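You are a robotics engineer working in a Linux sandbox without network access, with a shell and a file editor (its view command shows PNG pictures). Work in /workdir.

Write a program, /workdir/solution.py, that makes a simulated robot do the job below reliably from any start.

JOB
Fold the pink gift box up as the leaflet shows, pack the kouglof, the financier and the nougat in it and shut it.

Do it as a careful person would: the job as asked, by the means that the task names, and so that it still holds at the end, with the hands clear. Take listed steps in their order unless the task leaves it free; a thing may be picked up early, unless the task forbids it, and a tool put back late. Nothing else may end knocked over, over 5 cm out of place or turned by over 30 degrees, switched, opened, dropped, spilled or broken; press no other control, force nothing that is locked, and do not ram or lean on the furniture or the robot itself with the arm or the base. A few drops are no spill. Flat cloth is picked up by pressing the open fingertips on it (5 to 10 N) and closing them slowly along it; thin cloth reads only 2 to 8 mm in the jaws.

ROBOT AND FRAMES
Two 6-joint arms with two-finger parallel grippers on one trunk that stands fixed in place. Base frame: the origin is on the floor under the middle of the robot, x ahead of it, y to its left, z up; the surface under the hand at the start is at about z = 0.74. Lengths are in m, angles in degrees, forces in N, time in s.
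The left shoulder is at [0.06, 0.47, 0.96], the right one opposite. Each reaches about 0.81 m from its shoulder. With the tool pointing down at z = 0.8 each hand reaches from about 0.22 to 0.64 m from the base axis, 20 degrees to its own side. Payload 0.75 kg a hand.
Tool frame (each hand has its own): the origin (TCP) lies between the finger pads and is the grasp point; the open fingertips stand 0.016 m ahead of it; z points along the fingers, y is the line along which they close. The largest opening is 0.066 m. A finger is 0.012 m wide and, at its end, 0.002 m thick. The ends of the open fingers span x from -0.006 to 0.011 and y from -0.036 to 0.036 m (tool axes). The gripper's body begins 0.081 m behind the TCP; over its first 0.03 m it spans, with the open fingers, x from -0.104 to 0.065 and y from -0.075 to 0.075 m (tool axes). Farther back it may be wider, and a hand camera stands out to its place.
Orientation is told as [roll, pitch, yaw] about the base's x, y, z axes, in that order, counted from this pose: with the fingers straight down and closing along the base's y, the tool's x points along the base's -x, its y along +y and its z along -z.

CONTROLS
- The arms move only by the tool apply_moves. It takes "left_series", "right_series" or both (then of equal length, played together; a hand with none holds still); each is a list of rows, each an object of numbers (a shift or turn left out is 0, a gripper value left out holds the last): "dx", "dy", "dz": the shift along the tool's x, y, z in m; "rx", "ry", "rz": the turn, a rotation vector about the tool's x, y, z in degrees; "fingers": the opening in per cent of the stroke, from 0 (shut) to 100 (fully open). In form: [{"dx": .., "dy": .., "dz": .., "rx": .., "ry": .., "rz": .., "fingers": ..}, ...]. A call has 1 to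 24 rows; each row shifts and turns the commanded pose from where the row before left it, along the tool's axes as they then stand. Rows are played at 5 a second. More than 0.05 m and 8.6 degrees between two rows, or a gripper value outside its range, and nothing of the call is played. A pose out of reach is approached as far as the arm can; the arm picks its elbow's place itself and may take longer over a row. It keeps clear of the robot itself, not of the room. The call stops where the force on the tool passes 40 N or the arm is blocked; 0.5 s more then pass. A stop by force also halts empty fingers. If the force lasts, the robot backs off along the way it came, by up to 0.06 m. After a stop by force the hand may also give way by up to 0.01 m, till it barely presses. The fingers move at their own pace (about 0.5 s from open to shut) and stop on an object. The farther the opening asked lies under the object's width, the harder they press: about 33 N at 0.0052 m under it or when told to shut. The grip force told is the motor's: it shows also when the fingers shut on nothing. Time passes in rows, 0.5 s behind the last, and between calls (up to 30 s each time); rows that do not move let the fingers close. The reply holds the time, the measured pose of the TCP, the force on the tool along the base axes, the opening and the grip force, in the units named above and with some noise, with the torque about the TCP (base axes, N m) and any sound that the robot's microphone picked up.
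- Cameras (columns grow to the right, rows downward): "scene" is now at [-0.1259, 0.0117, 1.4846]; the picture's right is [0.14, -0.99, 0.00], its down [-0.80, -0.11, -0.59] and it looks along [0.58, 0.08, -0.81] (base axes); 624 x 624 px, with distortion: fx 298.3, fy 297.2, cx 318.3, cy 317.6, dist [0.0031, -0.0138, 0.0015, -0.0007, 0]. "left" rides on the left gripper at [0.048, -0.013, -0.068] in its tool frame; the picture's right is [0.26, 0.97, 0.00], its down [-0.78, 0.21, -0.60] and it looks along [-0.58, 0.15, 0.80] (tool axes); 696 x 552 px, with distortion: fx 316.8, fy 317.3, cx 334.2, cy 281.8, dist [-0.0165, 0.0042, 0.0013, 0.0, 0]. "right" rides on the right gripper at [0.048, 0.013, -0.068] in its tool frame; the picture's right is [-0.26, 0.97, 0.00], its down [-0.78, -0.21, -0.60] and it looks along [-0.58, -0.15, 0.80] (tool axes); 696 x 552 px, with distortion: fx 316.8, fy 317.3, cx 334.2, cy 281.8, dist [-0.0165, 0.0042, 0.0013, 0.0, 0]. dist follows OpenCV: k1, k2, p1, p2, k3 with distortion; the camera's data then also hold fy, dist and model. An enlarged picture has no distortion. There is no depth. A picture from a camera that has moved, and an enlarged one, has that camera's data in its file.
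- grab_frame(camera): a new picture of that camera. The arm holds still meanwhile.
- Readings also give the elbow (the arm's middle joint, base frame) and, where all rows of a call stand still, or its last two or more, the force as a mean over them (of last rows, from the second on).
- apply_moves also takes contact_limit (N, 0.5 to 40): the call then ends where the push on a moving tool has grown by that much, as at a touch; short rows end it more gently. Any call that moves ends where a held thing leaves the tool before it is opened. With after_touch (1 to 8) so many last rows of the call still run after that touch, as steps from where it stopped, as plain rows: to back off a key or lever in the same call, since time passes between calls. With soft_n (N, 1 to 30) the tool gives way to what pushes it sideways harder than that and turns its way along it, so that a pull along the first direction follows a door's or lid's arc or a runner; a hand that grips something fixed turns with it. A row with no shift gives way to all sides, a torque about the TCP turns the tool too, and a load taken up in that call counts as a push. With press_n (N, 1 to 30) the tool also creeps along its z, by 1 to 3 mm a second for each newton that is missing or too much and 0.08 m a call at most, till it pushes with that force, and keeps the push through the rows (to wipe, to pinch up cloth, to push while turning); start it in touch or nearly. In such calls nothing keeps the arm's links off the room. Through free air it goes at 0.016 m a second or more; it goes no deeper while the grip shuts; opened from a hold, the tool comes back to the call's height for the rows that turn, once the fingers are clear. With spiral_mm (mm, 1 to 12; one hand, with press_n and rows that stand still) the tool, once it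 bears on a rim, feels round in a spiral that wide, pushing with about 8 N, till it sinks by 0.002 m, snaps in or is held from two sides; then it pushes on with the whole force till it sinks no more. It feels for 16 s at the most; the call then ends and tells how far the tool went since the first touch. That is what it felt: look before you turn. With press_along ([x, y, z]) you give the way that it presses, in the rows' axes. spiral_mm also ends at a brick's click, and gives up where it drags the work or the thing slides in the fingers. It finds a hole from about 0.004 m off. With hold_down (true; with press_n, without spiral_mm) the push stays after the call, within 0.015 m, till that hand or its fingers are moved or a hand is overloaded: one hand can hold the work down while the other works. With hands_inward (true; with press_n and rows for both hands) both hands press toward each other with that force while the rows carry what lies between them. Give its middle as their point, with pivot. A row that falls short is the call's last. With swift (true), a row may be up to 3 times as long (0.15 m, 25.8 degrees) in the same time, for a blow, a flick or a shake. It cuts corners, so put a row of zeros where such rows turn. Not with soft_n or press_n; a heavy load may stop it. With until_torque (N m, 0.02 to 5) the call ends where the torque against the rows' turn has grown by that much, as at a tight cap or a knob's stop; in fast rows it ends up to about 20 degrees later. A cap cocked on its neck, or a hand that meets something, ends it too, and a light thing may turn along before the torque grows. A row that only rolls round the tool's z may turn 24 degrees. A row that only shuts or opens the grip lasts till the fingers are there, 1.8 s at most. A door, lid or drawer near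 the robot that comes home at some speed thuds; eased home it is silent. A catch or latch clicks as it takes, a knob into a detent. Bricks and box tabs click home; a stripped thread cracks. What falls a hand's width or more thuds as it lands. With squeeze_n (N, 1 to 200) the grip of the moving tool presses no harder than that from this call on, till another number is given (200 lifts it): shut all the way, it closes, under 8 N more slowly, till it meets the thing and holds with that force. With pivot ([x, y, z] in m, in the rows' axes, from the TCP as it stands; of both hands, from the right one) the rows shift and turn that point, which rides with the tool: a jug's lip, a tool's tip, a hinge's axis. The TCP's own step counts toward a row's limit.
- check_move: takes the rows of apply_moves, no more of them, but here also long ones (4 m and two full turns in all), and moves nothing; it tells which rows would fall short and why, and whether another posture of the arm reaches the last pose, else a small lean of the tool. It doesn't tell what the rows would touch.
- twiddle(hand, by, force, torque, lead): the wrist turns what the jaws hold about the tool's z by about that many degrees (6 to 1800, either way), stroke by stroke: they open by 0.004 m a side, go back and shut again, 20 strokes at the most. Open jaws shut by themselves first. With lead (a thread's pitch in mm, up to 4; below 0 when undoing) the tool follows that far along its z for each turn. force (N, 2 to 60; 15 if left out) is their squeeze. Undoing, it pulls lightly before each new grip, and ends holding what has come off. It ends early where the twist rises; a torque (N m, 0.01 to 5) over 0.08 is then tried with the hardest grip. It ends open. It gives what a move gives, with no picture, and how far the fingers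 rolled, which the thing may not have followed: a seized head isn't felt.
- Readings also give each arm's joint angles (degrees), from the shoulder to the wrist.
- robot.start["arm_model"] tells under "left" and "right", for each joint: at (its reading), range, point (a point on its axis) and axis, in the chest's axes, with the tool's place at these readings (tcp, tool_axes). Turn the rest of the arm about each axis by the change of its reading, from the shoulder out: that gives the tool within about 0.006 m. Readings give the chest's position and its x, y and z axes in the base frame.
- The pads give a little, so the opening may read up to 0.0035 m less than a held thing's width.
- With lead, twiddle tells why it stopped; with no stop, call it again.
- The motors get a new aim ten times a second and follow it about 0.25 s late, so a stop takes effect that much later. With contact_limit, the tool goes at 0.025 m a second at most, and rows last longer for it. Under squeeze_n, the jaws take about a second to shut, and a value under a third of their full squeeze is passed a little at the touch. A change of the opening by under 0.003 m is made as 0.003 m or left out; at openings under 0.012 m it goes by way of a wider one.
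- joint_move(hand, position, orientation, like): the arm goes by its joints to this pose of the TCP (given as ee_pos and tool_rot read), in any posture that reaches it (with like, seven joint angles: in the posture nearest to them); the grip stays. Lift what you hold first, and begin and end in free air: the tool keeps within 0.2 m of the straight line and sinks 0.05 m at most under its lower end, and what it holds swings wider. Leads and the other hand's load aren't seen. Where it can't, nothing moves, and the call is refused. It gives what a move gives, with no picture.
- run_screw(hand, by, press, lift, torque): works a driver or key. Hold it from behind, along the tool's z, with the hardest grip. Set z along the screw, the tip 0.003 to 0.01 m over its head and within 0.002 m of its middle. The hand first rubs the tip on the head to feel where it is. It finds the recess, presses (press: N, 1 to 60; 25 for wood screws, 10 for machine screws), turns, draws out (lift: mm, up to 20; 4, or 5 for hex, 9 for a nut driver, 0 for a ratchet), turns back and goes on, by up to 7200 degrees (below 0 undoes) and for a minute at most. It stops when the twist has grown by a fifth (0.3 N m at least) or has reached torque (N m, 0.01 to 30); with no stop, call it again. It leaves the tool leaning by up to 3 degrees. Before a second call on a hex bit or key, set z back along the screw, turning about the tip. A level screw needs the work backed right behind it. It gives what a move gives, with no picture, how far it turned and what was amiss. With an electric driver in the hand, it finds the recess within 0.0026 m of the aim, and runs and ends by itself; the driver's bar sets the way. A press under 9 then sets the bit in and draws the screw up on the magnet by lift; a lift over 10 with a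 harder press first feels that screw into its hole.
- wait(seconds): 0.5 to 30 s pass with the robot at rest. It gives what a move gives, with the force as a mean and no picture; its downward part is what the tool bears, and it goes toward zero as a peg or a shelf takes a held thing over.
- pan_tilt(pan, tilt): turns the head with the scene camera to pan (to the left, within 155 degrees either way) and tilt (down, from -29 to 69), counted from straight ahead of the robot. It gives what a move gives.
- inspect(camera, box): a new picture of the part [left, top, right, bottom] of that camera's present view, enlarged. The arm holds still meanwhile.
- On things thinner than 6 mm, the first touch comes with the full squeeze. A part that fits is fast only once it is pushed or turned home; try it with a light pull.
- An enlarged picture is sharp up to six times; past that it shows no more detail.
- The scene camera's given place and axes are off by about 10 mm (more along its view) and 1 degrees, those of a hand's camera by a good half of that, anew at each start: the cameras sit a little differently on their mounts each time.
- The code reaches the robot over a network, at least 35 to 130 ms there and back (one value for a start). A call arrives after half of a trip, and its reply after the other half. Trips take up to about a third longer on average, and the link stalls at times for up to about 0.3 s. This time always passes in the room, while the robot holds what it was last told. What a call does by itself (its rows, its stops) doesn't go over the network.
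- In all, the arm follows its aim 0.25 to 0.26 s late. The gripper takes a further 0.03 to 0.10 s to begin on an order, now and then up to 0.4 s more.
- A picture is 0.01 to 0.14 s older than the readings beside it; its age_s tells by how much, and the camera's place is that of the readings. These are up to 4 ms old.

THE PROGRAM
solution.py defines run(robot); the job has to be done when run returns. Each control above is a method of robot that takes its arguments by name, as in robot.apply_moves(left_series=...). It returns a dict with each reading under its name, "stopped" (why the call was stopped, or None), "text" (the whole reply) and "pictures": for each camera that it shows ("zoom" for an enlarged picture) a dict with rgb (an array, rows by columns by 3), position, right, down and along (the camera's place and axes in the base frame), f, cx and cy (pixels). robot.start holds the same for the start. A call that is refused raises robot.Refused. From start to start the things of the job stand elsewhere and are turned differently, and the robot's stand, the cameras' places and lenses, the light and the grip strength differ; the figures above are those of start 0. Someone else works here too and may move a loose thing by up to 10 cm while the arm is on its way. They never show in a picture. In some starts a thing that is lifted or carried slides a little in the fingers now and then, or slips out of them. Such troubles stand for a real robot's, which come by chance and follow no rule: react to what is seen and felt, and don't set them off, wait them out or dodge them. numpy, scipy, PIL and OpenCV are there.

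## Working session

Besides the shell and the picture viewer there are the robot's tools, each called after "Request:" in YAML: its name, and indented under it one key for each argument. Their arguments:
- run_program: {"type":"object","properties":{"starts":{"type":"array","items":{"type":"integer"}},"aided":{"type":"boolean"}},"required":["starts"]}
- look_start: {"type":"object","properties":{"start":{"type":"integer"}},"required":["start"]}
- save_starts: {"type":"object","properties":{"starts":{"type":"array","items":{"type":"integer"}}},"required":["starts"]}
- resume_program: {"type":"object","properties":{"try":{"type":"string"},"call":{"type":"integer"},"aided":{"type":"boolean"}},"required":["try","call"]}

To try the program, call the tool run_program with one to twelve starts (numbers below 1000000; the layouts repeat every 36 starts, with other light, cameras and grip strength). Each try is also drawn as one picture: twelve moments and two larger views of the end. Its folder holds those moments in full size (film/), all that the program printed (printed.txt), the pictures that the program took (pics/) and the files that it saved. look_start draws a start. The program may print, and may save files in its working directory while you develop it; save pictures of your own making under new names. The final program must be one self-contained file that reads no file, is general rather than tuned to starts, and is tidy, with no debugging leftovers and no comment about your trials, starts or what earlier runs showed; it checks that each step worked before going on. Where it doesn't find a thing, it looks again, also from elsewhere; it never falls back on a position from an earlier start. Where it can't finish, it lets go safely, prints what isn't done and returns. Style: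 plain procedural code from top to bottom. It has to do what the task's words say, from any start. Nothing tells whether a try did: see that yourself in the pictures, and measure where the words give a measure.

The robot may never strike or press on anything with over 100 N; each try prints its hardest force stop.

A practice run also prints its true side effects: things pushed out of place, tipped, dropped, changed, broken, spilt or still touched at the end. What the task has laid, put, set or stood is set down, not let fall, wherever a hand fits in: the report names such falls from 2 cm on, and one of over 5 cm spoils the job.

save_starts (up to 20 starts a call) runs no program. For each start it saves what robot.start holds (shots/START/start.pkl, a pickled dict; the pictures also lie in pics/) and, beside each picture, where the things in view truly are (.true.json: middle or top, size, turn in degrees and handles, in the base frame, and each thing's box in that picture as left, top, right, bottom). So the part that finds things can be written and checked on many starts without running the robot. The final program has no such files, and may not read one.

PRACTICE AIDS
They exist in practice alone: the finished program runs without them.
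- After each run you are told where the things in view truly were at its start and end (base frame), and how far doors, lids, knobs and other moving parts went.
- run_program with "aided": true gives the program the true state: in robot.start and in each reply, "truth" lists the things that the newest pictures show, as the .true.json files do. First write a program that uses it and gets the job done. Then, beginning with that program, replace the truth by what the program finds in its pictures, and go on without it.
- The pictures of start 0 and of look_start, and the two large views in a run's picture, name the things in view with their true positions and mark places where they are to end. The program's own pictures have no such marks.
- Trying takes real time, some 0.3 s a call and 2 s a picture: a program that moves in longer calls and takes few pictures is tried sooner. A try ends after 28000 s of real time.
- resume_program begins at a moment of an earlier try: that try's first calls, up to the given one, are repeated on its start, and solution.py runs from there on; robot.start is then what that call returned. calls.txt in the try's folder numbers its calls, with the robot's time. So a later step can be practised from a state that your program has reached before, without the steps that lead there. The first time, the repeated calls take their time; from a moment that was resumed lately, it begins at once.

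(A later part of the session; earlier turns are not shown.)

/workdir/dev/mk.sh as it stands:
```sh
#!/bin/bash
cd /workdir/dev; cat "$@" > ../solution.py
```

```bash
cd /workdir/src; cat b_see.py c_cal.py
```

```text
# ---------------------------------------------------------------- box model

def panel_table():
    """Each panel's parent, a point on its hinge, the way it points and its outline, on the flat blank."""
    def mirrored(half):
        return half + [(-u, v) for u, v in reversed(half)]

    panels = {
        "floor": (None, (0, 0), (0, 1), mirrored([(108.2, -51.5), (108.2, 51.5)])),
        "front": ("floor", (0, -51.5), (0, -1),
                  mirrored([(4, -98.6), (9, -102.5), (11, -108.8), (105.3, -108.8), (105.3, -51.5)])),
        "back": ("floor", (0, 51.5), (0, 1), mirrored([(105.3, 51.5), (105.3, 109.3)])),
        "lid": ("back", (0, 109.3), (0, 1), mirrored([(97.3, 109.3), (97.3, 209)])),
        "flap": ("lid", (0, 209), (0, 1),
                 mirrored([(92.2, 209), (92.2, 238), (89.5, 249), (82, 257.5), (70, 260.8)])),
    }
    ear = [(105.3, 54.3), (148.5, 54.3), (152.5, 58), (152.5, 91), (127.3, 105.2), (105.3, 106.7)]
    wing = [(97.3, 111.5), (105, 113), (117, 119.5), (130, 132.5), (145.7, 154.5), (145.7, 185.5), (97.3, 202)]
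    for side, s in (("left", -1), ("right", 1)):
        for name, parent, hinge, outline in (
                ("front ear", "front", 105.3, [(u, -v) for u, v in reversed(ear)]),
                ("back ear", "back", 105.3, ear),
                ("wing", "lid", 97.3, wing),
                ("outer", "floor", 108.2, [(108.2, -52.5), (166.3, -52.5), (166.3, 52.5), (108.2, 52.5)]),
                ("top", side + " outer", 166.3, [(166.3, -48.5), (173.2, -48.5), (173.2, 48.5), (166.3, 48.5)]),
                ("inner", side + " top", 173.2, [(173.2, -48.3), (229, -46), (229, -9.5), (231.5, -9.5),
                                                 (231.5, 9.5), (229, 9.5), (229, 46), (173.2, 48.3)])):
            panels[side + " " + name] = (parent, (s * hinge, 0), (s, 0), [(s * u, v) for u, v in outline[::s]])
    return {name: SimpleNamespace(parent=parent, hinge=vec(*hinge, CARD / 2), outward=vec(*outward, 0),
                                  outline=np.array([(u, v, CARD / 2) for u, v in outline]))
            for name, (parent, hinge, outward, outline) in panels.items()}


PANELS = panel_table()
HINGES = list(PANELS)[1:]


def placements(box):
    """For each panel, the rotation and shift that take it from the flat blank into the room."""
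    placed = {"floor": (turn(Z, box["yaw"]), vec(box["x"], box["y"], TABLE))}
    for name in HINGES:
        panel = PANELS[name]
        axes, shift = placed[panel.parent]
        fold = turn(vec(panel.outward[1], -panel.outward[0], 0), box[name])
        placed[name] = axes @ fold, shift + axes @ (panel.hinge - fold @ panel.hinge)
    return placed


def flat_box(x, y, yaw):
    return {"x": x, "y": y, "yaw": yaw, **dict.fromkeys(HINGES, 0.0)}


def corners(box):
    return [PANELS[name].outline @ axes.T + shift for name, (axes, shift) in placements(box).items()]


def at(u, v, z):
    """A point of the box frame, in the room."""
    return vec(state.box["x"], state.box["y"], TABLE) + along(u, v, z)


def along(u, v, z):
    """A direction of the box frame, in the room."""
    return turn(Z, state.box["yaw"]) @ vec(u, v, z)


def border_samples(spacing=5.0):
    """Points on the panels' borders: their panel's number, place and direction on the flat blank."""
    samples = []
    for number, panel in enumerate(PANELS.values()):
        for a, b in zip(panel.outline, np.roll(panel.outline, -1, axis=0)):
            count = int(np.linalg.norm(b - a) / spacing)
            samples += [(number, *(a + (b - a) * (i + 0.5) / count), *unit(b - a)) for i in range(count)]
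    samples = np.array(samples)
    return samples[:, 0].astype(int), samples[:, 1:4], samples[:, 4:]


BORDER_PANEL, BORDER_POINT, BORDER_WAY = border_samples()


def border(box, eye, chosen=slice(None)):
    """Border points on the faces that look toward `eye`, and the border's direction at each."""
    placed = placements(box).values()
    axes = np.array([p[0] for p in placed])[BORDER_PANEL[chosen]]
    points = np.einsum("nij,nj->ni", axes, BORDER_POINT[chosen]) + np.array([p[1] for p in placed])[BORDER_PANEL[chosen]]
    facing = np.sign(np.sum((eye - points) * axes[:, :, 2], axis=1, keepdims=True))
    return points + axes[:, :, 2] * facing * CARD / 2, np.einsum("nij,nj->ni", axes, BORDER_WAY[chosen])


# ---------------------------------------------------------------- pictures

def as_view(picture, camera):
    """A picture with its lens and told place; for a hand's camera also its place in the tool."""
    left, _, right = np.linalg.svd(np.array([picture["right"], picture["down"], picture["along"]]).T)
    rgb = cv2.GaussianBlur(picture["rgb"].astype(np.float32), (0, 0), 0.7)
    view = SimpleNamespace(camera=camera, rgb=rgb, told=(1000 * np.array(picture["position"]), left @ right),
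                           focal=vec(picture["f"], picture.get("fy", picture["f"])),
                           centre=vec(picture["cx"], picture["cy"]), dist=picture.get("dist", [0] * 5))
    if camera in HANDS:
        point, axes = read_pose(camera)
        view.joints = read_joints(camera)
        view.told = axes.T @ (view.told[0] - point), axes.T @ view.told[1]
    view.pose = camera_pose(view)
    return view


def camera_pose(view, mount=None, offset=None):
    mount = state.mounts[view.camera] if mount is None else mount
    point, axes = view.told[0] + view.told[1] @ mount[3:], view.told[1] @ turn(mount[:3], 1)
    if view.camera not in HANDS:
        return point, axes
    tips, tool = forward(view.camera, view.joints + (state.arms[view.camera].offset if offset is None else offset))
    return tips + tool @ point, tool @ axes


def project(view, points, pose=None):
    origin, axes = pose or view.pose
    local = (points - origin) @ axes
    x, y = np.moveaxis(np.clip(local[..., :2] / np.maximum(local[..., 2:], 1), -1.8, 1.8), -1, 0)
    k1, k2, p1, p2, k3 = view.dist
    r2 = np.minimum(x * x + y * y, 2.4)
    gain = 1 + k1 * r2 + k2 * r2 ** 2 + k3 * r2 ** 3
    return view.centre + view.focal * np.stack([x * gain + 2 * p1 * x * y + p2 * (r2 + 2 * x * x),
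                                                y * gain + p1 * (r2 + 2 * y * y) + 2 * p2 * x * y], -1)


def sample(image, pixels):
    pixels = pixels.astype(np.float32)
    return cv2.remap(image, pixels[..., 0], pixels[..., 1], cv2.INTER_LINEAR, borderMode=cv2.BORDER_CONSTANT)


def photograph(camera):
    return as_view(call("grab_frame", camera=camera)["pictures"][camera], camera)


def close_up(points, margin=25):
    """An enlarged picture of the head camera that holds these points."""
    pixels = project(state.overview, np.asarray(points))
    low, high = pixels.min(0), pixels.max(0)
    size = state.overview.rgb.shape[0]
    half = int(min(max(52, (high - low).max() / 2 + margin / 3), size / 2 - 1))
    u, v = np.clip((low + high) / 2, half, size - half).astype(int).tolist()
    reply = call("inspect", camera="scene", box=[u - half, v - half, u + half, v + half])
    return as_view(reply["pictures"]["zoom"], "scene")


def blueness(rgb):
    return np.log((rgb[..., 2] + 8) / (rgb[..., 1] + 8))


def pink_score(rgb):
    """+1 on the card's pink, -1 on wood and gold, 0 on what is dark or grey."""
    redness = np.log((rgb[..., 0] + 8) / (rgb[..., 1] + 8))
    blue, lit = blueness(rgb), rgb[..., 0] > 105
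    needed = 0.085 * np.clip((255 - rgb[..., 1]) / 35, 0.2, 1)
    pink = lit & (blue > -0.085) & (redness > needed) & (redness + blue > needed * 1.15)
    return pink.astype(np.float32) - (lit & (blue < -0.1))


def silhouette(outlines, shape):
    mask = np.zeros(shape[:2], np.uint8)
    for outline in outlines:
        cv2.fillPoly(mask, [np.round(outline * 8).astype(np.int32)], 1, shift=3)
    return mask


def search(view, box, reach, turns, cell=4.0):
    """The shift and turn on the table that lay the box's silhouette best on the pink in a picture."""
    eye, size = view.pose[0], int(310 / cell)
    span = int(reach / cell) + size
    grid = np.arange(-span, span + 1) * cell
    gx, gy = np.meshgrid(box["x"] + grid, box["y"] + grid)
    score = pink_score(sample(view.rgb, project(view, np.dstack([gx, gy, np.full_like(gx, TABLE + CARD)]))))
    found = []
    for yaw in box["yaw"] + np.asarray(turns):
        shadows = [eye[:2] + (c[:, :2] - eye[:2]) * (eye[2] - TABLE - CARD) / (eye[2] - c[:, 2:])
                   for c in corners({**box, "yaw": yaw})]
        inside = silhouette([(s - (box["x"], box["y"])) / cell + size for s in shadows], (2 * size + 1,) * 2)
        around = cv2.dilate(inside, np.ones((13, 13), np.uint8))
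        template = 2 * inside.astype(np.float32) - around
        _, best, _, (i, j) = cv2.minMaxLoc(cv2.matchTemplate(score, template, cv2.TM_CCORR))
        found.append((best / around.sum(), grid[i + size], grid[j + size], yaw))
    quality, dx, dy, yaw = max(found)
    return {**box, "x": box["x"] + dx, "y": box["y"] + dy, "yaw": yaw}, quality


def find_edges(view, box, reach, pose=None):
    """Where the pink ends near the box's predicted silhouette: sample numbers, pixels and normals."""
    pose = pose or view.pose
    points, ways = border(box, pose[0])
    pixels = project(view, points, pose)
    tangent = project(view, points + ways, pose) - pixels
    normals = tangent[:, ::-1] * (1, -1) / (np.linalg.norm(tangent, axis=1, keepdims=True) + 1e-9)
    outlines = [np.linspace(c, np.roll(c, -1, axis=0), 4, endpoint=False, axis=1).reshape(-1, 3) for c in corners(box)]
    mask = silhouette([project(view, o, pose) for o in outlines], view.rgb.shape)
    scale = view.focal[0] / np.maximum((points - pose[0]) @ pose[1][:, 2], 40)[:, None]

    def covered(millimetres):
        return sample(mask, (pixels + normals * scale * millimetres)[None])[0] > 0

    normals *= np.where(covered(3) & ~covered(-3), -1, 1)[:, None]
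    free = covered(-3) & ~covered(3) & ~covered(6)
    steps = np.arange(-reach - 4, reach + 4.1, 0.5)
    colours = sample(view.rgb, pixels[:, None] + normals[:, None] * steps[:, None])
    blue, score = blueness(colours), pink_score(colours)
    valid = (score[:, :-16] > 0) & (colours[:, 16:, 0] > 100) & (blue[:, :-16] - blue[:, 16:] > 0.045)
    strength = np.where(valid, colours[:, 6:-10, 2] - colours[:, 10:-6, 2] + 60 * (blue[:, 5:-11] - blue[:, 11:-5]), 0)
    weights = np.maximum(strength - 0.75 * strength.max(1, keepdims=True), 0)
    weights *= np.abs(np.arange(weights.shape[1]) - strength.argmax(1)[:, None]) < 4
    chosen = np.flatnonzero(free & (strength.max(1) > 7))
    shift = weights[chosen] @ steps[8:-8] / weights[chosen].sum(1)
    return chosen, pixels[chosen] + normals[chosen] * shift[:, None], normals[chosen]


def edge_errors(view, box, edges, pose=None):
    pose = pose or view.pose
    chosen, pixels, normals = edges
    return np.sum((project(view, border(box, pose[0], chosen)[0], pose) - pixels) * normals, axis=1)


def robust_fit(errors, spread, noise):
    """Parameters, near zero by `spread`, that make the errors small; outliers count little."""
    def residuals(x):
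        e = errors(x * spread) / noise
        return np.r_[np.sign(e) * np.sqrt(np.log1p(e * e)), x]

    return least_squares(residuals, np.zeros(len(spread)), diff_step=None, max_nfev=15, xtol=1e-4).x * spread


def fit_box(view, box, spreads, reaches=(16, 8, 4, 3)):
    """Fit the named entries of the box to a picture; also tell which border samples agree."""
    names, spread, start = list(spreads), vec(*spreads.values()), dict(box)
    for reach in reaches:
        edges = find_edges(view, box, reach)
        if len(edges[0]) < 12:
            return start, []

        def changed(x):
            return {**start, **{name: start[name] + d for name, d in zip(names, x)}}

        box = changed(robust_fit(lambda x: edge_errors(view, changed(x), edges), spread, max(1.0, reach / 4)))
    return box, edges[0][np.abs(edge_errors(view, box, edges)) < 1.5]


def fit_camera(view, box, reaches):
    """The camera's pose as the flat blank's outline tells it, and the edges that tell so."""
    pose = view.pose
    for reach in reaches:
        edges = find_edges(view, box, reach, pose)
        if len(edges[0]) < 30:
            return None

        def changed(x, start=pose):
            return start[0] + x[3:], start[1] @ turn(x[:3], 1)

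        pose = changed(robust_fit(lambda x: edge_errors(view, box, edges, changed(x)), vec(3, 3, 3, 15, 15, 15),
                                  max(0.7, reach / 5)))
    good = np.abs(edge_errors(view, box, edges, pose)) < 1.5
    return tuple(part[good] for part in edges) if good.sum() > max(30, 0.6 * len(good)) else None


# ---------------------------------------------------------------- calibration

MOUNT_SPREAD = {"scene": vec(1, 1, 1, 8, 8, 12), "left": vec(0.6, 0.6, 0.6, 4, 4, 6), "right": vec(0.6, 0.6, 0.6, 4, 4, 6)}
OFFSET_SPREAD = vec(1.5, 1.5, 1.5, 3, 3, 3)


def park_key(hand):
    return key((270, 430 * HANDS[hand], 985), TOOL_DOWN, OPEN)


def find_blank():
    """Look for the flat blank on the whole table."""
    for _ in range(3):
        state.overview = photograph("scene")
        box, quality = search(state.overview, flat_box(360, 160, -90), 260, range(-180, 180, 4))
        if quality > 0.3:
            return box
    raise Trouble("the flat box is not in sight")


def survey_poses(hand, count):
    """Poses, as unlike as may be, from which a hand's camera looks down on the blank."""
    far = max(540, max(c[:, 0].max() for c in corners(state.box)) - 20)
    found = []
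    for (u, v), height, azimuth, tilt, spin in itertools.product(
            ((-130, 50), (0, 110), (130, 50)), (95, 165), range(0, 360, 45), (12, 30, 46), range(0, 360, 45)):
        axes = tool_axes(direction(azimuth, tilt), direction(spin, 90))
        look = axes @ unit((-0.3, 0, 0.95))
        if look[2] > -0.78:
            continue
        pose = at(u, v, 0) + look * height / look[2], axes
        wrist = pose[0] - axes @ WRIST_TO_TIPS
        q = inverse(hand, pose)
        if (reachable(hand, pose, 14) and abs(q[3]) < 95 and q[4] > 25 and pose[0][0] > 235
                and max(wrist[0], pose[0][0] + 60) + 50 < far and np.linalg.norm(wrist - shoulder(hand)) > 260):
            found.append(q)
    if len(found) < 3 * count:
        raise Trouble("the %s hand cannot look at the blank" % hand)
    found = np.array(found)
    scaled = found / (25, 35, 60, 35, 35, 90)
    picked = [np.argmin(np.abs(scaled - np.median(scaled, axis=0)).sum(1))]
    while len(picked) < count:
        picked.append(np.argmax(np.linalg.norm(scaled[:, None] - scaled[picked], axis=2).min(1)))
    return [forward(hand, q) for q in sorted(found[picked], key=lambda q: q[5] + q[3] / 2)]


def adjust(shots):
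    """Fit the joints' offsets, the cameras' mounts and the blank's place to all edges seen so far."""
    cameras, boxes = list(state.mounts), list({id(box): box for _, box, _ in shots}.values())
    spread = np.r_[np.concatenate([MOUNT_SPREAD[c] for c in cameras]), OFFSET_SPREAD, OFFSET_SPREAD,
                   np.tile((30, 30, 4), len(boxes))]
    starts = [vec(box["x"], box["y"], box["yaw"]) for box in boxes]

    def apply(x):
        state.mounts = dict(zip(cameras, x[:18].reshape(3, 6)))
        for hand, offset in zip(HANDS, x[18:30].reshape(2, 6)):
            state.arms[hand].offset = offset
        for box, start, change in zip(boxes, starts, x[30:].reshape(-1, 3)):
            box["x"], box["y"], box["yaw"] = start + change
        for view, _, _ in shots:
            view.pose = camera_pose(view)

    def errors(x):
        apply(x)
        return np.concatenate([edge_errors(*shot) for shot in shots])

    rough = least_squares(lambda x: np.r_[errors(x * spread) / 3, x], np.zeros(len(spread)), loss="soft_l1",
                          max_nfev=25).x
    apply(least_squares(lambda x: np.r_[errors(x * spread) / 1.5, x / 2], rough, loss="cauchy", max_nfev=25).x * spread)
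    return [np.median(np.abs(edge_errors(*shot))) for shot in shots]


def survey_shot(view, box):
    """Match one picture with the flat blank, though its camera's place is known only roughly."""
    told = view.pose
    seen, _ = search(view, box, 70, range(-12, 13, 2))
    back = turn(Z, box["yaw"] - seen["yaw"])
    view.pose = back @ (told[0] - (seen["x"], seen["y"], 0)) + (box["x"], box["y"], 0), back @ told[1]
    edges = fit_camera(view, box, (24, 14, 8, 4, 3))
    view.pose = told
    return edges and (view, box, edges)


def calibrate(hand):
    """Learn where the hand really is from how its camera sees the flat blank."""
    arm = state.arms[hand]
    box = find_blank()
    shots = [survey_shot(close_up(np.vstack(corners(box))), box)]
    state.box = box
    for pose in survey_poses(hand, 8):
        play({hand: swing(hand, key(*pose, OPEN)) + [key(*pose, OPEN)]})
        shots.append(survey_shot(photograph(hand), box))
    play({hand: swing(hand, park_key(hand))})
    state.shots += [shot for shot in shots if shot]
    misfits = adjust(state.shots)
    print(hand, np.round(misfits, 2), [len(s[2][0]) for s in state.shots], np.round(arm.offset, 2), np.round(state.mounts[hand], 1))
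    state.overview.pose = camera_pose(state.overview)
    for name, other in state.arms.items():
        other.joints = inverse(name, other.aim)
        other.aim = forward(name, other.joints + other.offset - getattr(other, "known", 0))
        other.joints, other.known = inverse(name, other.aim), other.offset


def begin(robot):
    state.robot, state.reading, state.shots = robot, robot.start, []
    state.arms = {hand: new_arm(hand) for hand in HANDS}
    state.mounts = {camera: np.zeros(6) for camera in MOUNT_SPREAD}
    play({hand: swing(hand, park_key(hand)) for hand in HANDS})
    call("pan_tilt", pan=10, tilt=53)
```

```bash
cd /workdir/src; cat d_ops.py e_fold.py dbg.py t11.py mk.sh
```

```text
# ---------------------------------------------------------------- touching the box

TIP_HALF_WIDTH = 6.25


def look(**spreads):
    """Find the box again, and the angles of the named hinges."""
    spreads = {"x": 15, "y": 15, "yaw": 5, **{k.replace("_", " "): v for k, v in spreads.items()}}
    view = close_up(np.vstack(corners(state.box)), 60)
    t = truth_box()
    state.box.update({h: t[h] for h in HINGES})
    guess, quality = search(view, state.box, 40, range(-12, 13, 2))
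    state.box, agreed = fit_box(view, guess, spreads)
    print('#%d' % D.n, 'seen (%.0f %.0f %.1f)' % (state.box['x'], state.box['y'], state.box['yaw']), 'q %.2f %d' % (quality, len(agreed)), '| true', short(t))


def stance(azimuth, tilt, camera):
    """Tool axes in the box frame: the shaft leans by `tilt` toward `azimuth`, and the camera is on the side of `camera`."""
    shaft = along(*direction(azimuth, tilt))
    return tool_axes(shaft, np.cross(-shaft, along(*camera)))


def backed(goal, length=0, height=0):
    """The waypoint drawn back along the tool and lifted."""
    return key(goal.pose[0] - goal.pose[1][:, 2] * length + Z * height, goal.pose[1], goal.opening)


def here(hand):
    arm = state.arms[hand]
    return key(*arm.aim, arm.opening)


def arrive(hand, goal, length=0, height=90):
    play({hand: swing(hand, backed(goal, length, height))})
    move(hand, goal, step=20)
    settle(hand)


def press(hand, point, axes, newtons, length=30, height=50):
    """Set the shut fingertips on a point and lean on it."""
    arrive(hand, key(point + Z * (8 + TIP_HALF_WIDTH * abs(axes[2, 0])), axes, 0), length, height)
    state.arms[hand].idle = force(hand)[2]
    lean(hand, newtons, 8)


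def lean(hand, newtons, drop=0):
    """Make the fingertips press down with this force."""
    arm = state.arms[hand]
    for _ in range(5):
        move(hand, key(arm.aim[0] - Z * drop, arm.aim[1], None, Z * (2 - newtons)), step=4)
        missing = newtons - (force(hand)[2] - arm.idle)
        if abs(missing) < max(2.5, 0.2 * newtons):
            return
        drop = np.clip(missing / 4, -4, 4)
    raise Trouble("the %s hand finds no hold" % hand)


def let_go(hand, length=30, height=60):
    move(hand, backed(here(hand), 0, 6), step=4)
    move(hand, backed(here(hand), length, height))


def drag(hands, *goal):
    """Slide the box to a new place (x, y, yaw) under the fingertips that press on it."""
    arms = {hand: state.arms[hand] for hand in hands}
    for _ in range(4):
        change = vec(*goal) - [state.box[k] for k in ("x", "y", "yaw")]
        change[2] *= len(arms) > 1
        if np.linalg.norm(change[:2]) < 7 and abs(change[2]) < 2.5:
            return
        paths = {}
        for hand, arm in arms.items():
            grip = (actual(hand)[0] - at(0, 0, 0)) * (1, 1, 0)
            count = math.ceil((np.linalg.norm(change[:2]) + 3 * abs(change[2])) / 10)
            track = [at(0, 0, arm.aim[0][2] - TABLE) + share * change * (1, 1, 0) + turn(Z, share * change[2]) @ grip
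                     for share in np.linspace(0, 1, count + 1)]
            load = arm.push * Z
            paths[hand] = [key(b, arm.aim[1], 0, load - 0.48 * load[2] * unit(b - a)) for a, b in zip(track, track[1:])]
            paths[hand] += [paths[hand][-1], key(track[-1], arm.aim[1], 0, load)]
        play(paths)
        for name, step in zip(("x", "y", "yaw"), change):
            state.box[name] += step
        look()
        for hand in arms: tell(hand)
    raise Trouble("the box does not slide to its place")


def crease_frame(name, offset, camera, side=0):
    """A function that gives waypoints in a plane across the crease between the floor and a wall.

    It takes a point (outward, up) from the crease, the elevation of the hand's shaft
    over the outward direction, and which tip is there: -1 inner, 1 outer, 0 both.
    The shaft leans out of that plane by `side`, toward the side where the camera is.
    """
    panel = PANELS[name]
    outward, aside = along(*panel.outward), along(*camera)
    origin = at(*(panel.hinge[:2] + np.abs(panel.outward[1::-1]) * offset), CARD / 2)
    sign = np.sign(tool_axes(Z, outward)[:, 0] @ aside)

    def waypoint(place, elevation, opening, tip=0, push=(0, 0), width=None):
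        shaft = outward * cos(elevation) + Z * sin(elevation)
        across = outward * sin(elevation) - Z * cos(elevation)
        point = (origin + outward * place[0] + Z * place[1] - across * tip * (width or opening) / 2
                 + shaft * TIP_HALF_WIDTH * abs(sin(side)))
        return key(point, tool_axes(shaft * cos(side) + aside * sin(side), sign * across), opening,
                   outward * push[0] + Z * push[1])

    return waypoint


def polar(radius, angle):
    return radius * vec(cos(angle), sin(angle))


# ---------------------------------------------------------------- folding

def rest(seconds):
    call("wait", seconds=seconds)


def level(hand, w, reach):
    """Press both open fingertips down, the outer one on the table; return the elevation and depth at which both bear."""
    def outer_share():
        axis = np.cross(w((1, 0), 90, 0).pose[0] - w((0, 0), 90, 0).pose[0], Z)
        return 1000 * np.array(state.reading[hand + "_moment"]) @ axis / (OPEN / 2)

    arrive(hand, w((reach, 8), 86, OPEN, 1))
    idle, depth = outer_share(), 0
    for elevation in np.arange(86, 91, 0.5):
        move(hand, w((reach, -1.5 - depth), elevation, OPEN, 1, (0, -20)), step=3)
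        if outer_share() - idle < -0.4 * force(hand)[2]:
            break
        depth += np.clip((24 - force(hand)[2]) / 5, -1.5, 1.5)
    print('     e %.1f m %.1f Fz %.1f z %.1f depth %.1f'%(elevation,outer_share()-idle,force(hand)[2],actual(hand)[0][2]-TABLE,depth))
    return elevation, depth


def scoop(hand, w, hinge, width, top, squeeze=18):
    """Pinch a flat panel between its edge and the card behind its crease, and tip it up."""
    heel = hinge + width + 5 - OPEN
    span = hinge + width - heel
    elevation, depth = level(hand, w, heel + OPEN)
    move(hand, *[w((heel, 1.5 - depth), elevation, span - 12, -1, (0, -21), span)] * 4, step=2, squeeze_n=squeeze)
    trace=[]
    for elevation in np.arange(94, 91 + top, 4):
        move(hand, w((heel, 2 - depth), elevation, span - 14, -1, (0, -21), span - 2), angle=3)
        trace.append('%d:%.0f/%.0f,%.0f'%(elevation,gap(hand),state.reading.get(hand+'_finger_force',0),force(hand)[2]))
        if gap(hand) < span - 12 and not DRY:
            break
        depth += np.clip((24 - force(hand)[2]) / 8, -1, 1)
    else:
        rest(4)
    print(*trace)
    held = gap(hand)
    move(hand, w((heel, 2), elevation, held, -1), w((heel, 9), elevation, OPEN, -1, width=held), squeeze_n=200)
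    move(hand, w((heel, 30), elevation, OPEN, -1), w((heel, 50), 90, OPEN, -1))


def chain_point(*links):
    """The end of a chain of panels, each given by its length and its angle to the one before."""
    return sum(polar(length, angle) for (length, _), angle in zip(links, np.cumsum([a for _, a in links])))


def springback(angle):
    return math.copysign(min(abs(angle), max(14, 4 + 0.4 * abs(angle))), angle)


# ---- development aids
import pickle, base64, zlib, time
np.set_printoptions(linewidth=200, suppress=True, precision=1)
DRY = False
D = SimpleNamespace(n=0, log=[], views=[], truth={}, last=[], t0=time.time())
_call = call
def call(name, **arguments):
    r = _call(name, **arguments); D.n += 1
    if r.get('pictures'):
        D.last = r.get('truth', [])
        for t in D.last: D.truth[t['name'].replace('pink gift box ', '')] = t
    if name == 'apply_moves':
        D.log.append((D.n, [k[:-7] for k in arguments if k.endswith('_series')], {h: (a.command, a.aim, a.push, a.way.copy(), a.sag.copy(), a.offset.copy(), a.opening) for h, a in state.arms.items()},
                      {k: v for k, v in r.items() if k not in ('pictures', 'truth', 'text')}))
        if r.get('sound') or r.get('sounds'): print('   SOUND call', D.n, r.get('sound') or r.get('sounds'))
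        elif any(w in r['text'] for w in ('click', 'thud', 'crack', 'heard')): print('   SOUND call', D.n, [l for l in r['text'].split('\n') if any(w in l for w in ('click', 'thud', 'crack', 'heard'))])
    return r
_as_view = as_view
def as_view(picture, camera):
    v = _as_view(picture, camera)
    D.views.append((D.n, camera, picture, {k: x for k, x in state.reading.items() if k not in ('pictures', 'truth', 'text')}, dict(getattr(state, 'box', {})), D.last, dict(state.mounts), {h: a.offset for h, a in state.arms.items()}))
    return v
def dump():
    pickle.dump((D.log, D.views), open('log.pkl', 'wb'))
def mark(name):
    s = {k: v for k, v in vars(state).items() if k not in ('robot', 'reading', 'shots')}
    if 'overview' in s: s['overview'] = SimpleNamespace(**{**vars(s['overview']), 'rgb': np.zeros((624, 1, 1), 'u1')})
    open('mark_%s.txt' % name, 'w').write(base64.b64encode(zlib.compress(pickle.dumps((D.n, s)))).decode())
    print('MARK', name, 'call', D.n, 'clock', state.reading.get('clock'), 'real %.0f' % (time.time() - D.t0))
def restore(robot):
    D.n, s = pickle.loads(zlib.decompress(base64.b64decode(RESUME)))
    vars(state).update(s); state.robot = robot; state.shots = []; state.reading = robot.start
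    if 'left_ee_pos' not in robot.start: call('wait', seconds=0.5)
NAMES = {'front wall': 'front', 'back wall': 'back', 'tuck flap': 'flap'}
for _s in ('left', 'right'): NAMES.update({_s + ' outer wall': _s + ' outer', _s + ' wall top': _s + ' top', _s + ' inner wall': _s + ' inner', _s + ' lid wing': _s + ' wing'})
def truth_box(last=None, box=None):
    b = dict(box if box is not None else state.box); last = D.last if last is None else last
    for t in last:
        n = t['name'].replace('pink gift box ', '')
        if n == 'pink gift box': b['x'], b['y'], b['yaw'], b['tilt'] = t['centre'][0] * 1000, t['centre'][1] * 1000, t['yaw'], t['tilt']
        if 'now' in t and NAMES.get(n, n) in PANELS: b[NAMES.get(n, n)] = t['now']
    return b
def short(b):
    return '(%.0f %.0f %.1f%s) ' % (b['x'], b['y'], b['yaw'], ' tilt %s' % b['tilt'] if b.get('tilt') else '') + ', '.join('%s %.0f' % (''.join(w[0] for w in h.split()) if ' ' in h else h, b[h]) for h in HINGES if abs(b[h]) > 1.4)
def peek(tag, points=None, keep=True):
    v = close_up(np.vstack(corners(state.box)) if points is None else points, 40)
    b = truth_box(); print('#%d' % D.n, tag, short(b))
    if keep: state.box = b
    return v
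def tell(hand, tag=''):
    a = state.arms[hand]; B = turn(Z, state.box['yaw']); p, R = actual(hand)
    print('   ', tag, hand[0], 'tip', B.T @ (p - at(0, 0, 0)), 'err', B.T @ (p - a.aim[0]), 'F', B.T @ force(hand), 'gap %.1f %.1fN' % (gap(hand), state.reading[hand + '_finger_force']))
def st(hand,w,panels,tag=''):
    o=w((0,0),90,0).pose[0]; out=w((1,0),90,0).pose[0]-o
    p,R=actual(hand); t=p+R[:,1]*np.sign(R[:,1]@out)*gap(hand)/2
    close_up([o],40); b=truth_box()
    print(' %s tip %.1f %.1f F %.1f %.1f g %.1f/%.0fN a %s (%.0f %.0f %.0f)'%(tag,(t-o)@out,t[2]-TABLE,force(hand)@out,force(hand)[2],gap(hand),state.reading[hand+'_finger_force'],[b[p] for p in panels],b['x'],b['y'],b['yaw']))
P3=['back','lid','flap']
def lid_key(w,back,lid,opening,tip=0,across=0,down=0,out=0):
    p=chain_point((57.8,back),(88+out,lid))+polar(1.5*tip,back+lid-90)
    return w(p,back+lid,opening,tip,polar(across,back+lid+90)-polar(down,back+lid))
def run(robot):
    try:
        restore(robot); hand='left'
        f0=state.box['flap']
        w=crease_frame('back',25,(1,0,0),-18)
        e=chain_point((157.5,0),(51.8,f0))
        move(hand,w((e[0]+10,70),78,OPEN,1)) if 0 else play({hand:swing(hand,w((e[0]+10,70),78,OPEN,1))})
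        move(hand,w((e[0]+10,4),78,OPEN,1)); settle(hand)
        move(hand,w((e[0]+8,0),78,OPEN,1),w((e[0]-4,0),78,OPEN,1,(-2,0)),step=4)
        def hooked(s):
            el=78-25*s
            return w(chain_point((57.8,30*s),(99.7,17*s),(51.8,f0+10*min(1,2*s)))-polar(e[1]+6*s,el),el,OPEN,1,(-2,0.5))
        move(hand,*[hooked(s/20) for s in range(1,21)]); st(hand,w,P3,'hooked')
        move(hand,lid_key(w,32,16,OPEN,1,1,0,30),lid_key(w,32,16,OPEN,1,2,3),step=8); st(hand,w,P3,'deep')
        move(hand,lid_key(w,32,16,0,1,2,3),*[lid_key(w,32,16,0,0,2,3)]*5); st(hand,w,P3,'shut'); mark('g')
        move(hand,*[lid_key(w,b,l,0,0,f) for b,l,f in((60,14,3),(80,12,4),(100,10,5))],step=10,angle=4); rest(7); st(hand,w,P3,'first')
        move(hand,*[lid_key(w,b,l,0,0,f,d) for b,l,f,d in((75,0,1,0),(56,-8,0,2),(64,-20,1,6))],step=10,angle=4); st(hand,w,P3,'knee')
        for b,l,d in((80,-32,9),(100,-42,12),(120,-50,13),(137,-54,14)):
            move(hand,lid_key(w,b,l,0,0,1,d),step=5,angle=3); st(hand,w,P3,(b,l))
        rest(8); st(hand,w,P3,'held')
        move(hand,lid_key(w,120,-48,0,0,0,8),lid_key(w,100,-38,0,0,0,4),lid_key(w,80,-29,0),step=10); st(hand,w,P3,'back')
        move(hand,lid_key(w,80,-29,OPEN),lid_key(w,80,-29,OPEN,out=85)); look(); mark('back')
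    except Trouble as e: print('TROUBLE',e)
    finally: dump()
#!/bin/bash
# mk.sh [-r RUNDIR MARK] files...
cd /workdir/src
R="RESUME = None"
if [ "$1" = "-r" ]; then d=$(ls -d /workdir/runs/$2* | head -1); R="RESUME = '$(cat $d/mark_$3.txt)'"; grep "MARK $3 " $d/printed.txt; shift 3; fi
{ cat [a-c]_*.py; cat $(ls [d-y]_*.py 2>/dev/null) /dev/null; cat dbg.py; echo "$R"; cat "$@"; } > ../solution.py
python3 -m py_compile ../solution.py
```

View /tmp/leaf.png

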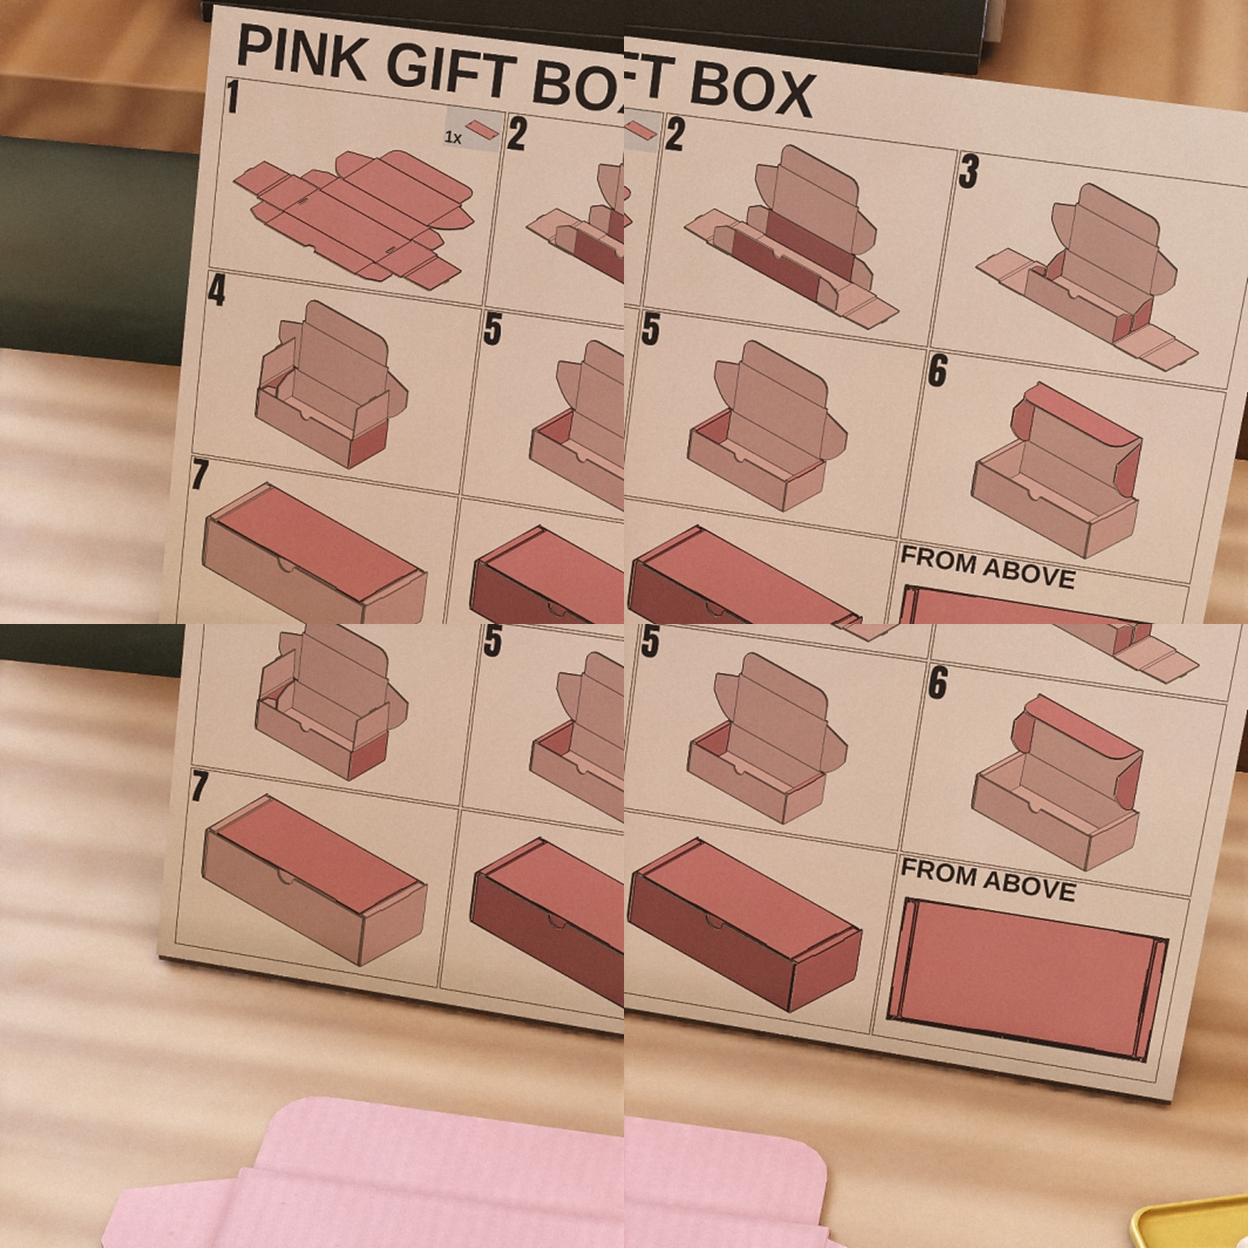

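```bash
cd /workdir/src; cat dry.py chk.py t6.py t10.py o5.py; ls ../runs | tail -5; cat ../dev/mont.py; cat ../shots/8/pics/*scene*.true.json | head -c 5000
```

```text
# dry run of ../solution.py: kinematics only.  usage: dry.py [python statements run after restore]
import sys,os,traceback
os.chdir('/tmp'); G={'__name__':'sol'}
chk=open('/workdir/src/chk.py').read()
exec(open('/workdir/solution.py').read(),G); exec(chk[chk.index('def block'):],G); globals().update(G)
LEAF=float(os.environ.get('LEAF',700)); seen={}
class R: start={'left_ee_pos':0,'clock':0}
def where():
    f=[x for x in traceback.extract_stack() if x.filename=='<string>']
    return ' '.join('%s:%d'%(x.name,x.lineno) for x in f[:3] if x.name not in('move','play'))
def fplay(paths,**o):
    n=max(map(len,paths.values())); w=where()
    for i in range(n):
        for h,rows in paths.items():
            r=rows[min(i,len(rows)-1)]; a=state.arms[h]; a.aim,a.push,a.opening=r.pose,r.push,r.opening
            q=inverse(h,r.pose); m=np.minimum(q-JOINT_LOW,JOINT_HIGH-q); m[4]+=3
            def note(k,v,x=''):
                if (w,h[0],k) not in seen or v<seen[w,h[0],k][0]: seen[w,h[0],k]=(v,x)
            if not m.min()>4: note('joint',np.nan_to_num(m.min(),nan=-999),(q.round(),r.pose[0].round()))
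            if i%3==0 or i==n-1:
                other=G['here']([x for x in HANDS if x!=h][0])
                for s in G['check'](h,r,state.box,[p for p in PANELS if not os.environ.get('BOX')],other,8,LEAF).split('] ')[1].split(', '):
                    if s: note(s.rsplit(' ',1)[0],float(s.rsplit(' ',1)[1]))
nop=lambda *a,**k:None
def flean(h,n,drop=0): G['move'](h,key(state.arms[h].aim[0]-Z*drop,state.arms[h].aim[1],None,Z*(2-n)))
G.update(play=fplay,actual=lambda h:state.arms[h].aim,force=lambda h:-state.arms[h].push,gap=lambda h:state.arms[h].opening,lean=flean,
         call=lambda *a,**k:{'text':'','stopped':None},**{k:nop for k in('look','mark','tell','dump','peek','st','settle','close_up','photograph')})
_lv=G['level']; G['level']=lambda h,w,r:(G['arrive'](h,w((r,0),86,OPEN,1)),(87,0))[1]
_r=G['reachable']; _sw=G['swing']
def restore(robot):
    G_restore(robot); exec(' '.join(sys.argv[1:]),G)
G_restore=G['restore']; G['restore']=restore; G['DRY']=True
G['run'](R)
last=None
for (w,h,k),(v,x) in seen.items():
    print(('\n'+w+' '+h+':' if (w,h)!=last else ''),k,'%.0f'%v,*x,end=';'); last=w,h
print()
# offline: reach and clearance
exec(open('/workdir/src/a_base.py').read()); exec(open('/workdir/src/b_see.py').read())
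np.set_printoptions(linewidth=200, suppress=True, precision=0)
state.arms={h:SimpleNamespace(offset=np.zeros(6)) for h in HANDS}
def block(x,y,d,n=9):
    g=[np.linspace(a,b,max(2,int(abs(b-a)/n)+1)) for a,b in(x,y,d)]
    P=np.array(list(itertools.product(*g))); s=np.any([(P[:,i]==g[i][0])|(P[:,i]==g[i][-1]) for i in range(3)],0)
    return P[s]*(1,1,-1)
def parts(opening):
    F=[]
    for d in np.arange(0,98,4.):
        hw=6.25+21.75*min(d,71)/71; t=2+min(d,71)*0.4
        F+=[(x-3.5*min(d,71)/71,opening/2+y,-d) for x in np.linspace(-hw,hw,5) for y in(0,t)]
    F=np.array(F); tip=F[:,2]>-50
    return {'fing':np.r_[F[~tip],F[~tip]*(1,-1,1)],'tips':np.r_[F[tip],F[tip]*(1,-1,1)],'rail':block((-34,27),(-75,75),(97,116)),'brkt':block((-108,-34),(-21,21),(112,151)),
            'cam':block((28,66),(-23,23),(60,100)),'body':block((-35,35),(-35,35),(116,250),14)}
def cloud(k): return {n:k.pose[0]+P@k.pose[1].T for n,P in parts(OPEN if k.opening is None else k.opening).items()}
def to_panel(P,box,name,placed):
    A,s=placed[name]; L=(P-s)@A; O=PANELS[name].outline[:,:2]; a,b=O,np.roll(O,-1,0); e=b-a
    t=np.clip(np.einsum('pij,ij->pi',L[:,None,:2]-a,e)/(e*e).sum(1),0,1); d=np.linalg.norm(L[:,None,:2]-a-t[...,None]*e,axis=2).min(1)
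    ins=(((a[:,1]>L[:,1:2])!=(b[:,1]>L[:,1:2]))&(L[:,:1]<a[:,0]+(L[:,1:2]-a[:,1])*e[:,0]/(e[:,1]+1e-9))).sum(1)%2
    return (np.hypot(d*(1-ins),L[:,2]-1.5)-1.5).min()
def check(hand,k,box,skip=(),other=None,lim=12,leaf=565):
    C=cloud(k); pl=placements(box); out=[]
    for n,P in C.items():
        c={'table':P[:,2].min()-TABLE,'plat':np.maximum(P[:,0]-170,P[:,2]-833).min(),'leaf':np.maximum(leaf-P[:,0],P[:,2]-1005).min()}
        if n=='tips': del c['table']
        for name in PANELS:
            if name not in skip and (n!='tips' or abs(pl[name][0][2,2])<0.98): c[name]=to_panel(P,box,name,pl)
        if other is not None: c['hand']=min(np.linalg.norm(P[::3,None]-Q[::3],axis=2).min() for Q in cloud(other).values())
        out+=['%s-%s %.0f'%(n,o,v) for o,v in c.items() if v<lim]
    q=inverse(hand,k.pose)
    return '%s %s %s'%('ok ' if reachable(hand,k.pose,3) else 'NO ',q,', '.join(out))
def panel_key(box,name,u,v,heading,flip,opening=0,push=(0,0,0)):
    axes,shift=placements(box)[name]
    return key(shift+axes@vec(u,v,CARD/2),tool_axes(axes@direction(heading,90),flip*axes[:,2]),opening,push)
def st(hand,w,panels,tag=''):
    o=w((0,0),90,0).pose[0]; out=w((1,0),90,0).pose[0]-o
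    p,R=actual(hand); t=p+R[:,1]*np.sign(R[:,1]@out)*gap(hand)/2
    close_up([o],40); b=truth_box()
    print(' %s tip %.1f %.1f F %.1f %.1f g %.1f/%.0fN a %s (%.0f %.0f %.0f)'%(tag,(t-o)@out,t[2]-TABLE,force(hand)@out,force(hand)[2],gap(hand),state.reading[hand+'_finger_force'],[b[p] for p in panels],b['x'],b['y'],b['yaw']))

def run(robot):
    try:
        restore(robot)
        hand='left'; e=78; width=57.3; a0=state.box['front']
        w=crease_frame('front',-25,(1,0,0))
        move(hand,w((68,40),e,OPEN,1),w((64,5),e,OPEN,1)); settle(hand)
        move(hand,w((64,0),e,OPEN,1,(0,-1)),w((54,0),e,OPEN,1,(-7,0)),step=3); st(hand,w,['front'],'in')
        def path(a):
            depth=np.interp(a,(a0,20,50),(a0,max(a0,8),15)); el=e
            tip=polar(57.3,a)-polar(depth,el) if a<el else polar(57.3-depth,a)
            return w(tip+polar(1.5,a-90),el,OPEN,1,polar(np.interp(a,(5,30,140),(9,8,10)),max(a,np.interp(a,(20,50),(65,75)))+90))
        for lo,hi in((a0,34),(34,54),(52,72),(72,92),(92,112),(112,132),(132,144),(144,152)):
            move('left',*[path(a) for a in np.arange(lo,hi+1,4)],step=5); st(hand,w,['front'],hi)
            if truth_box()['front']<10: return
        for k in range(2):
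            move('left',*[path(a) for a in np.arange(148,80,-8)],w((25,50),e,OPEN,1)); st(hand,w,['front'],'released')
            if k==0:
                move('left',*[path(a) for a in np.arange(80,153,8)]); call('wait',seconds=15); st(hand,w,['front'],'again')
        let_go('left'); look(); mark('front')
    except Trouble as e: print('TROUBLE',e)
    finally: dump()
P3=['back','lid','flap']
def lid_key(w,back,lid,opening,tip=0,share=1,out=0):
    f=7.5*(springback(back)-0.93*springback(lid))/57.8*share
    p=chain_point((57.8,back),(83+out,lid))+polar(1.5*tip,back+lid-90)
    return w(p,back+lid,opening,tip,polar(f,back+90))
def run(robot):
    try:
        restore(robot); look(); hand='left'
        for k in range(3):
            w=crease_frame('back',-20,(-1,0,0))
            scoop(hand,w,157.5,51.8,40); look()
            if state.box['flap']>12: break
        mark('s')
        f0=20 if DRY else state.box['flap']
        if f0<10: return
        w=crease_frame('back',0,(-1,0,0))
        e=chain_point((157.5,0),(51.8,f0))
        move(hand,w((e[0]+10,45),78,OPEN,1),w((e[0]+10,4),78,OPEN,1)); settle(hand)
        move(hand,w((e[0]+8,0),78,OPEN,1),w((e[0]-4,0),78,OPEN,1,(-2,0)),step=4)
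        def hooked(s):
            el=78-25*s
            return w(chain_point((57.8,28*s),(99.7,20*s),(51.8,f0+6*s))-polar(e[1]+8*s,el),el,OPEN,1,(-2,0.5))
        for lo in(0,.5):
            move(hand,*[hooked(lo+s/20) for s in range(1,11)]); st(hand,w,P3,lo+.5)
        move(hand,lid_key(w,28,20,OPEN,1,0,30),lid_key(w,28,20,OPEN,1,0),step=8); st(hand,w,P3,'deep'); photograph(hand)
        move(hand,lid_key(w,28,20,3,1,0),*[lid_key(w,28,20,0,0,0)]*3); st(hand,w,P3,'shut'); mark('g')
        way=[(28,20),(60,15),(90,0),(110,-20),(125,-38),(136,-50)]
        for a,b in zip(way,way[1:]):
            move(hand,lid_key(w,(a[0]+b[0])/2,(a[1]+b[1])/2,0),lid_key(w,*b,0),step=8,angle=3); st(hand,w,P3,b)
        rest(8); st(hand,w,P3,'held')
        move(hand,lid_key(w,120,-45,0,0,.5),lid_key(w,100,-35,0,0,.2),lid_key(w,80,-26,0,0,0),step=10); st(hand,w,P3,'back')
        move(hand,lid_key(w,80,-26,OPEN,0,0),lid_key(w,80,-26,OPEN,0,0,85)); look(); mark('back')
    except Trouble as e: print('TROUBLE',e)
    finally: dump()
import sys
exec(open('off.py').read())
log,views=load(sys.argv[1]); lo,hi=int(sys.argv[2]),int(sys.argv[3]); h=sys.argv[4]
box=[v for v in views if v[0]<=lo+3][-1][4] if len(sys.argv)<6 else dict(zip(('x','y','yaw'),eval(sys.argv[5])))
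B=turn(Z,box['yaw']); o=vec(box['x'],box['y'],TABLE); state.arms={}
for n,hs,arms,r in log:
    if lo<=n<=hi and h in hs:
        state.reading=r; state.arms[h]=SimpleNamespace(offset=arms[h][5]); p,R=actual(h); s=B.T@-R[:,2]
        print(n,'t%.1f'%r['clock'],B.T@(p-o),'err',B.T@(p-arms[h][1][0]),'shaft',np.degrees(np.arcsin(s[:2])),'F',B.T@force(h),'g %.1f/%.0f'%(gap(h),r[h+'_finger_force']))
038_start8
039_start8
040_start8
041_start8
042_start8
#!/usr/bin/env python3
"""mont.py RUN kind [cols] [size] [from] [to] -> /tmp/m.png"""
import sys,glob
from PIL import Image,ImageDraw
run=sorted(glob.glob(f'/workdir/runs/{int(sys.argv[1]):03d}_*'))[0] if sys.argv[1].isdigit() else (sorted(glob.glob('/workdir/runs/*'),key=lambda p:int(p.split('/')[-1].split('_')[0]))[-1] if sys.argv[1]=='L' else sys.argv[1])
kind=sys.argv[2]; cols=int(sys.argv[3]) if len(sys.argv)>3 else 3; sz=int(sys.argv[4]) if len(sys.argv)>4 else 480
fs=[f for f in glob.glob(run+'/pics/*.png') if any(k in f.split('/')[-1] for k in kind.split(',')) and not f.split('/')[-1].startswith('000')]
fs.sort(key=lambda f:int(f.split('/')[-1].split('_')[0]))
a=int(sys.argv[5]) if len(sys.argv)>5 else 0; b=int(sys.argv[6]) if len(sys.argv)>6 else None
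print(run,len(fs)); fs=fs[a:b]
W=Image.new('RGB',(sz*cols,sz*((len(fs)+cols-1)//cols)))
for i,f in enumerate(fs):
    im=Image.open(f); im.thumbnail((sz,sz),Image.LANCZOS); ImageDraw.Draw(im).text((3,3),f.split('/')[-1][:-4],fill=(0,0,255))
    W.paste(im,(sz*(i%cols),sz*(i//cols)))
W.save('/tmp/m.png')
{"time_s": 0.0, "things": [{"name": "pink gift box", "centre": [0.377, 0.146, 0.741], "size": [0.216, 0.103, 0.003], "yaw": -91.0, "tilt": 0, "foot_top_z": [0.74, 0.743], "box": [225, 279, 302, 310]}, {"name": "kouglof", "centre": [0.586, -0.151, 0.755], "size": [0.046, 0.046, 0.023], "yaw": 110.0, "tilt": 0, "foot_top_z": [0.744, 0.767], "box": [353, 235, 367, 247]}, {"name": "pink gift box inside", "top": [0.381, 0.146, 0.743], "size": [0.172, 0.076], "yaw": -91.0}, {"name": "financier", "centre": [0.51, -0.178, 0.753], "size": [0.056, 0.028, 0.018], "yaw": 110.0, "tilt": 0, "foot_top_z": [0.744, 0.762], "box": [361, 251, 381, 264]}, {"name": "nougat", "centre": [0.435, -0.205, 0.754], "size": [0.032, 0.032, 0.021], "yaw": 110.0, "tilt": 0, "foot_top_z": [0.744, 0.765], "box": [375, 269, 390, 283]}, {"name": "pink gift box front wall", "centre": [0.297, 0.148, 0.741], "moves": "turns", "axis": [0.02, 1.0, 0.0], "pivot": [0.325, 0.147, 0.741], "now": 0.0, "shut_open": [90.0, 0.0], "box": [222, 307, 299, 327]}, {"name": "pink gift box right front ear", "centre": [0.295, 0.021, 0.741], "handles": [[0.299, 0.004, 0.741]], "moves": "turns", "axis": [-1.0, 0.02, 0.0], "pivot": [0.294, 0.043, 0.741], "now": -0.0, "shut_open": [90.0, 0.0], "box": [298, 309, 316, 326]}, {"name": "pink gift box back wall", "centre": [0.458, 0.145, 0.741], "moves": "turns", "axis": [-0.02, -1.0, 0.0], "pivot": [0.428, 0.145, 0.741], "now": -0.0, "shut_open": [90.0, 0.0], "box": [232, 263, 302, 280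]}, {"name": "pink gift box left front ear", "centre": [0.3, 0.275, 0.741], "handles": [[0.304, 0.292, 0.741]], "moves": "turns", "axis": [1.0, -0.02, 0.0], "pivot": [0.298, 0.253, 0.741], "now": -0.0, "shut_open": [90.0, 0.0], "box": [207, 308, 226, 324]}, {"name": "pink gift box right outer wall", "centre": [0.374, 0.009, 0.741], "moves": "turns", "axis": [-1.0, 0.02, 0.0], "pivot": [0.375, 0.038, 0.741], "now": -0.0, "shut_open": [90.0, 0.0], "box": [300, 280, 322, 310]}, {"name": "pink gift box right inner wall", "centre": [0.373, -0.055, 0.741], "handles": [[0.373, -0.076, 0.741]], "moves": "turns", "axis": [-1.0, 0.02, 0.0], "pivot": [0.374, -0.027, 0.741], "now": 0.0, "shut_open": [90.0, 0.0], "box": [323, 281, 343, 309]}, {"name": "pink gift box left outer wall", "centre": [0.38, 0.284, 0.741], "moves": "turns", "axis": [1.0, -0.02, 0.0], "pivot": [0.379, 0.255, 0.741], "now": -0.0, "shut_open": [90.0, 0.0], "box": [205, 278, 231, 308]}, {"name": "pink gift box right wall top", "centre": [0.374, -0.023, 0.741], "moves": "turns", "axis": [-1.0, 0.02, 0.0], "pivot": [0.374, -0.02, 0.741], "now": -0.0, "shut_open": [90.0, 0.0], "box": [321, 281, 324, 309]}, {"name": "pink gift box right back ear", "centre": [0.454, 0.018, 0.741], "handles": [[0.449, 0.001, 0.741]], "moves": "turns", "axis": [-1.0, 0.02, 0.0], "pivot": [0.456, 0.04, 0.741], "now": 0.0, "shut_open": [90.0, 0.0], "box": [301, 266, 316, 280]}, {"name": "pink gift box left wall top", "centre": [0.38, 0.316, 0.741], "moves": "turns", "axis": [1.0, -0.02, 0.0], "pivot": [0.38, 0.313, 0.741], "now": -0.0, "shut_open": [90.0, 0.0], "box": [203, 279, 211, 306]}, {"name": "pink gift box left back ear", "centre": [0.458, 0.272, 0.741], "handles": [[0.455, 0.289, 0.741]], "moves": "turns", "axis": [1.0, -0.02, 0.0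], "pivot": [0.46, 0.25, 0.741], "now": 0.0, "shut_open": [90.0, 0.0], "box": [218, 264, 235, 278]}]}
```

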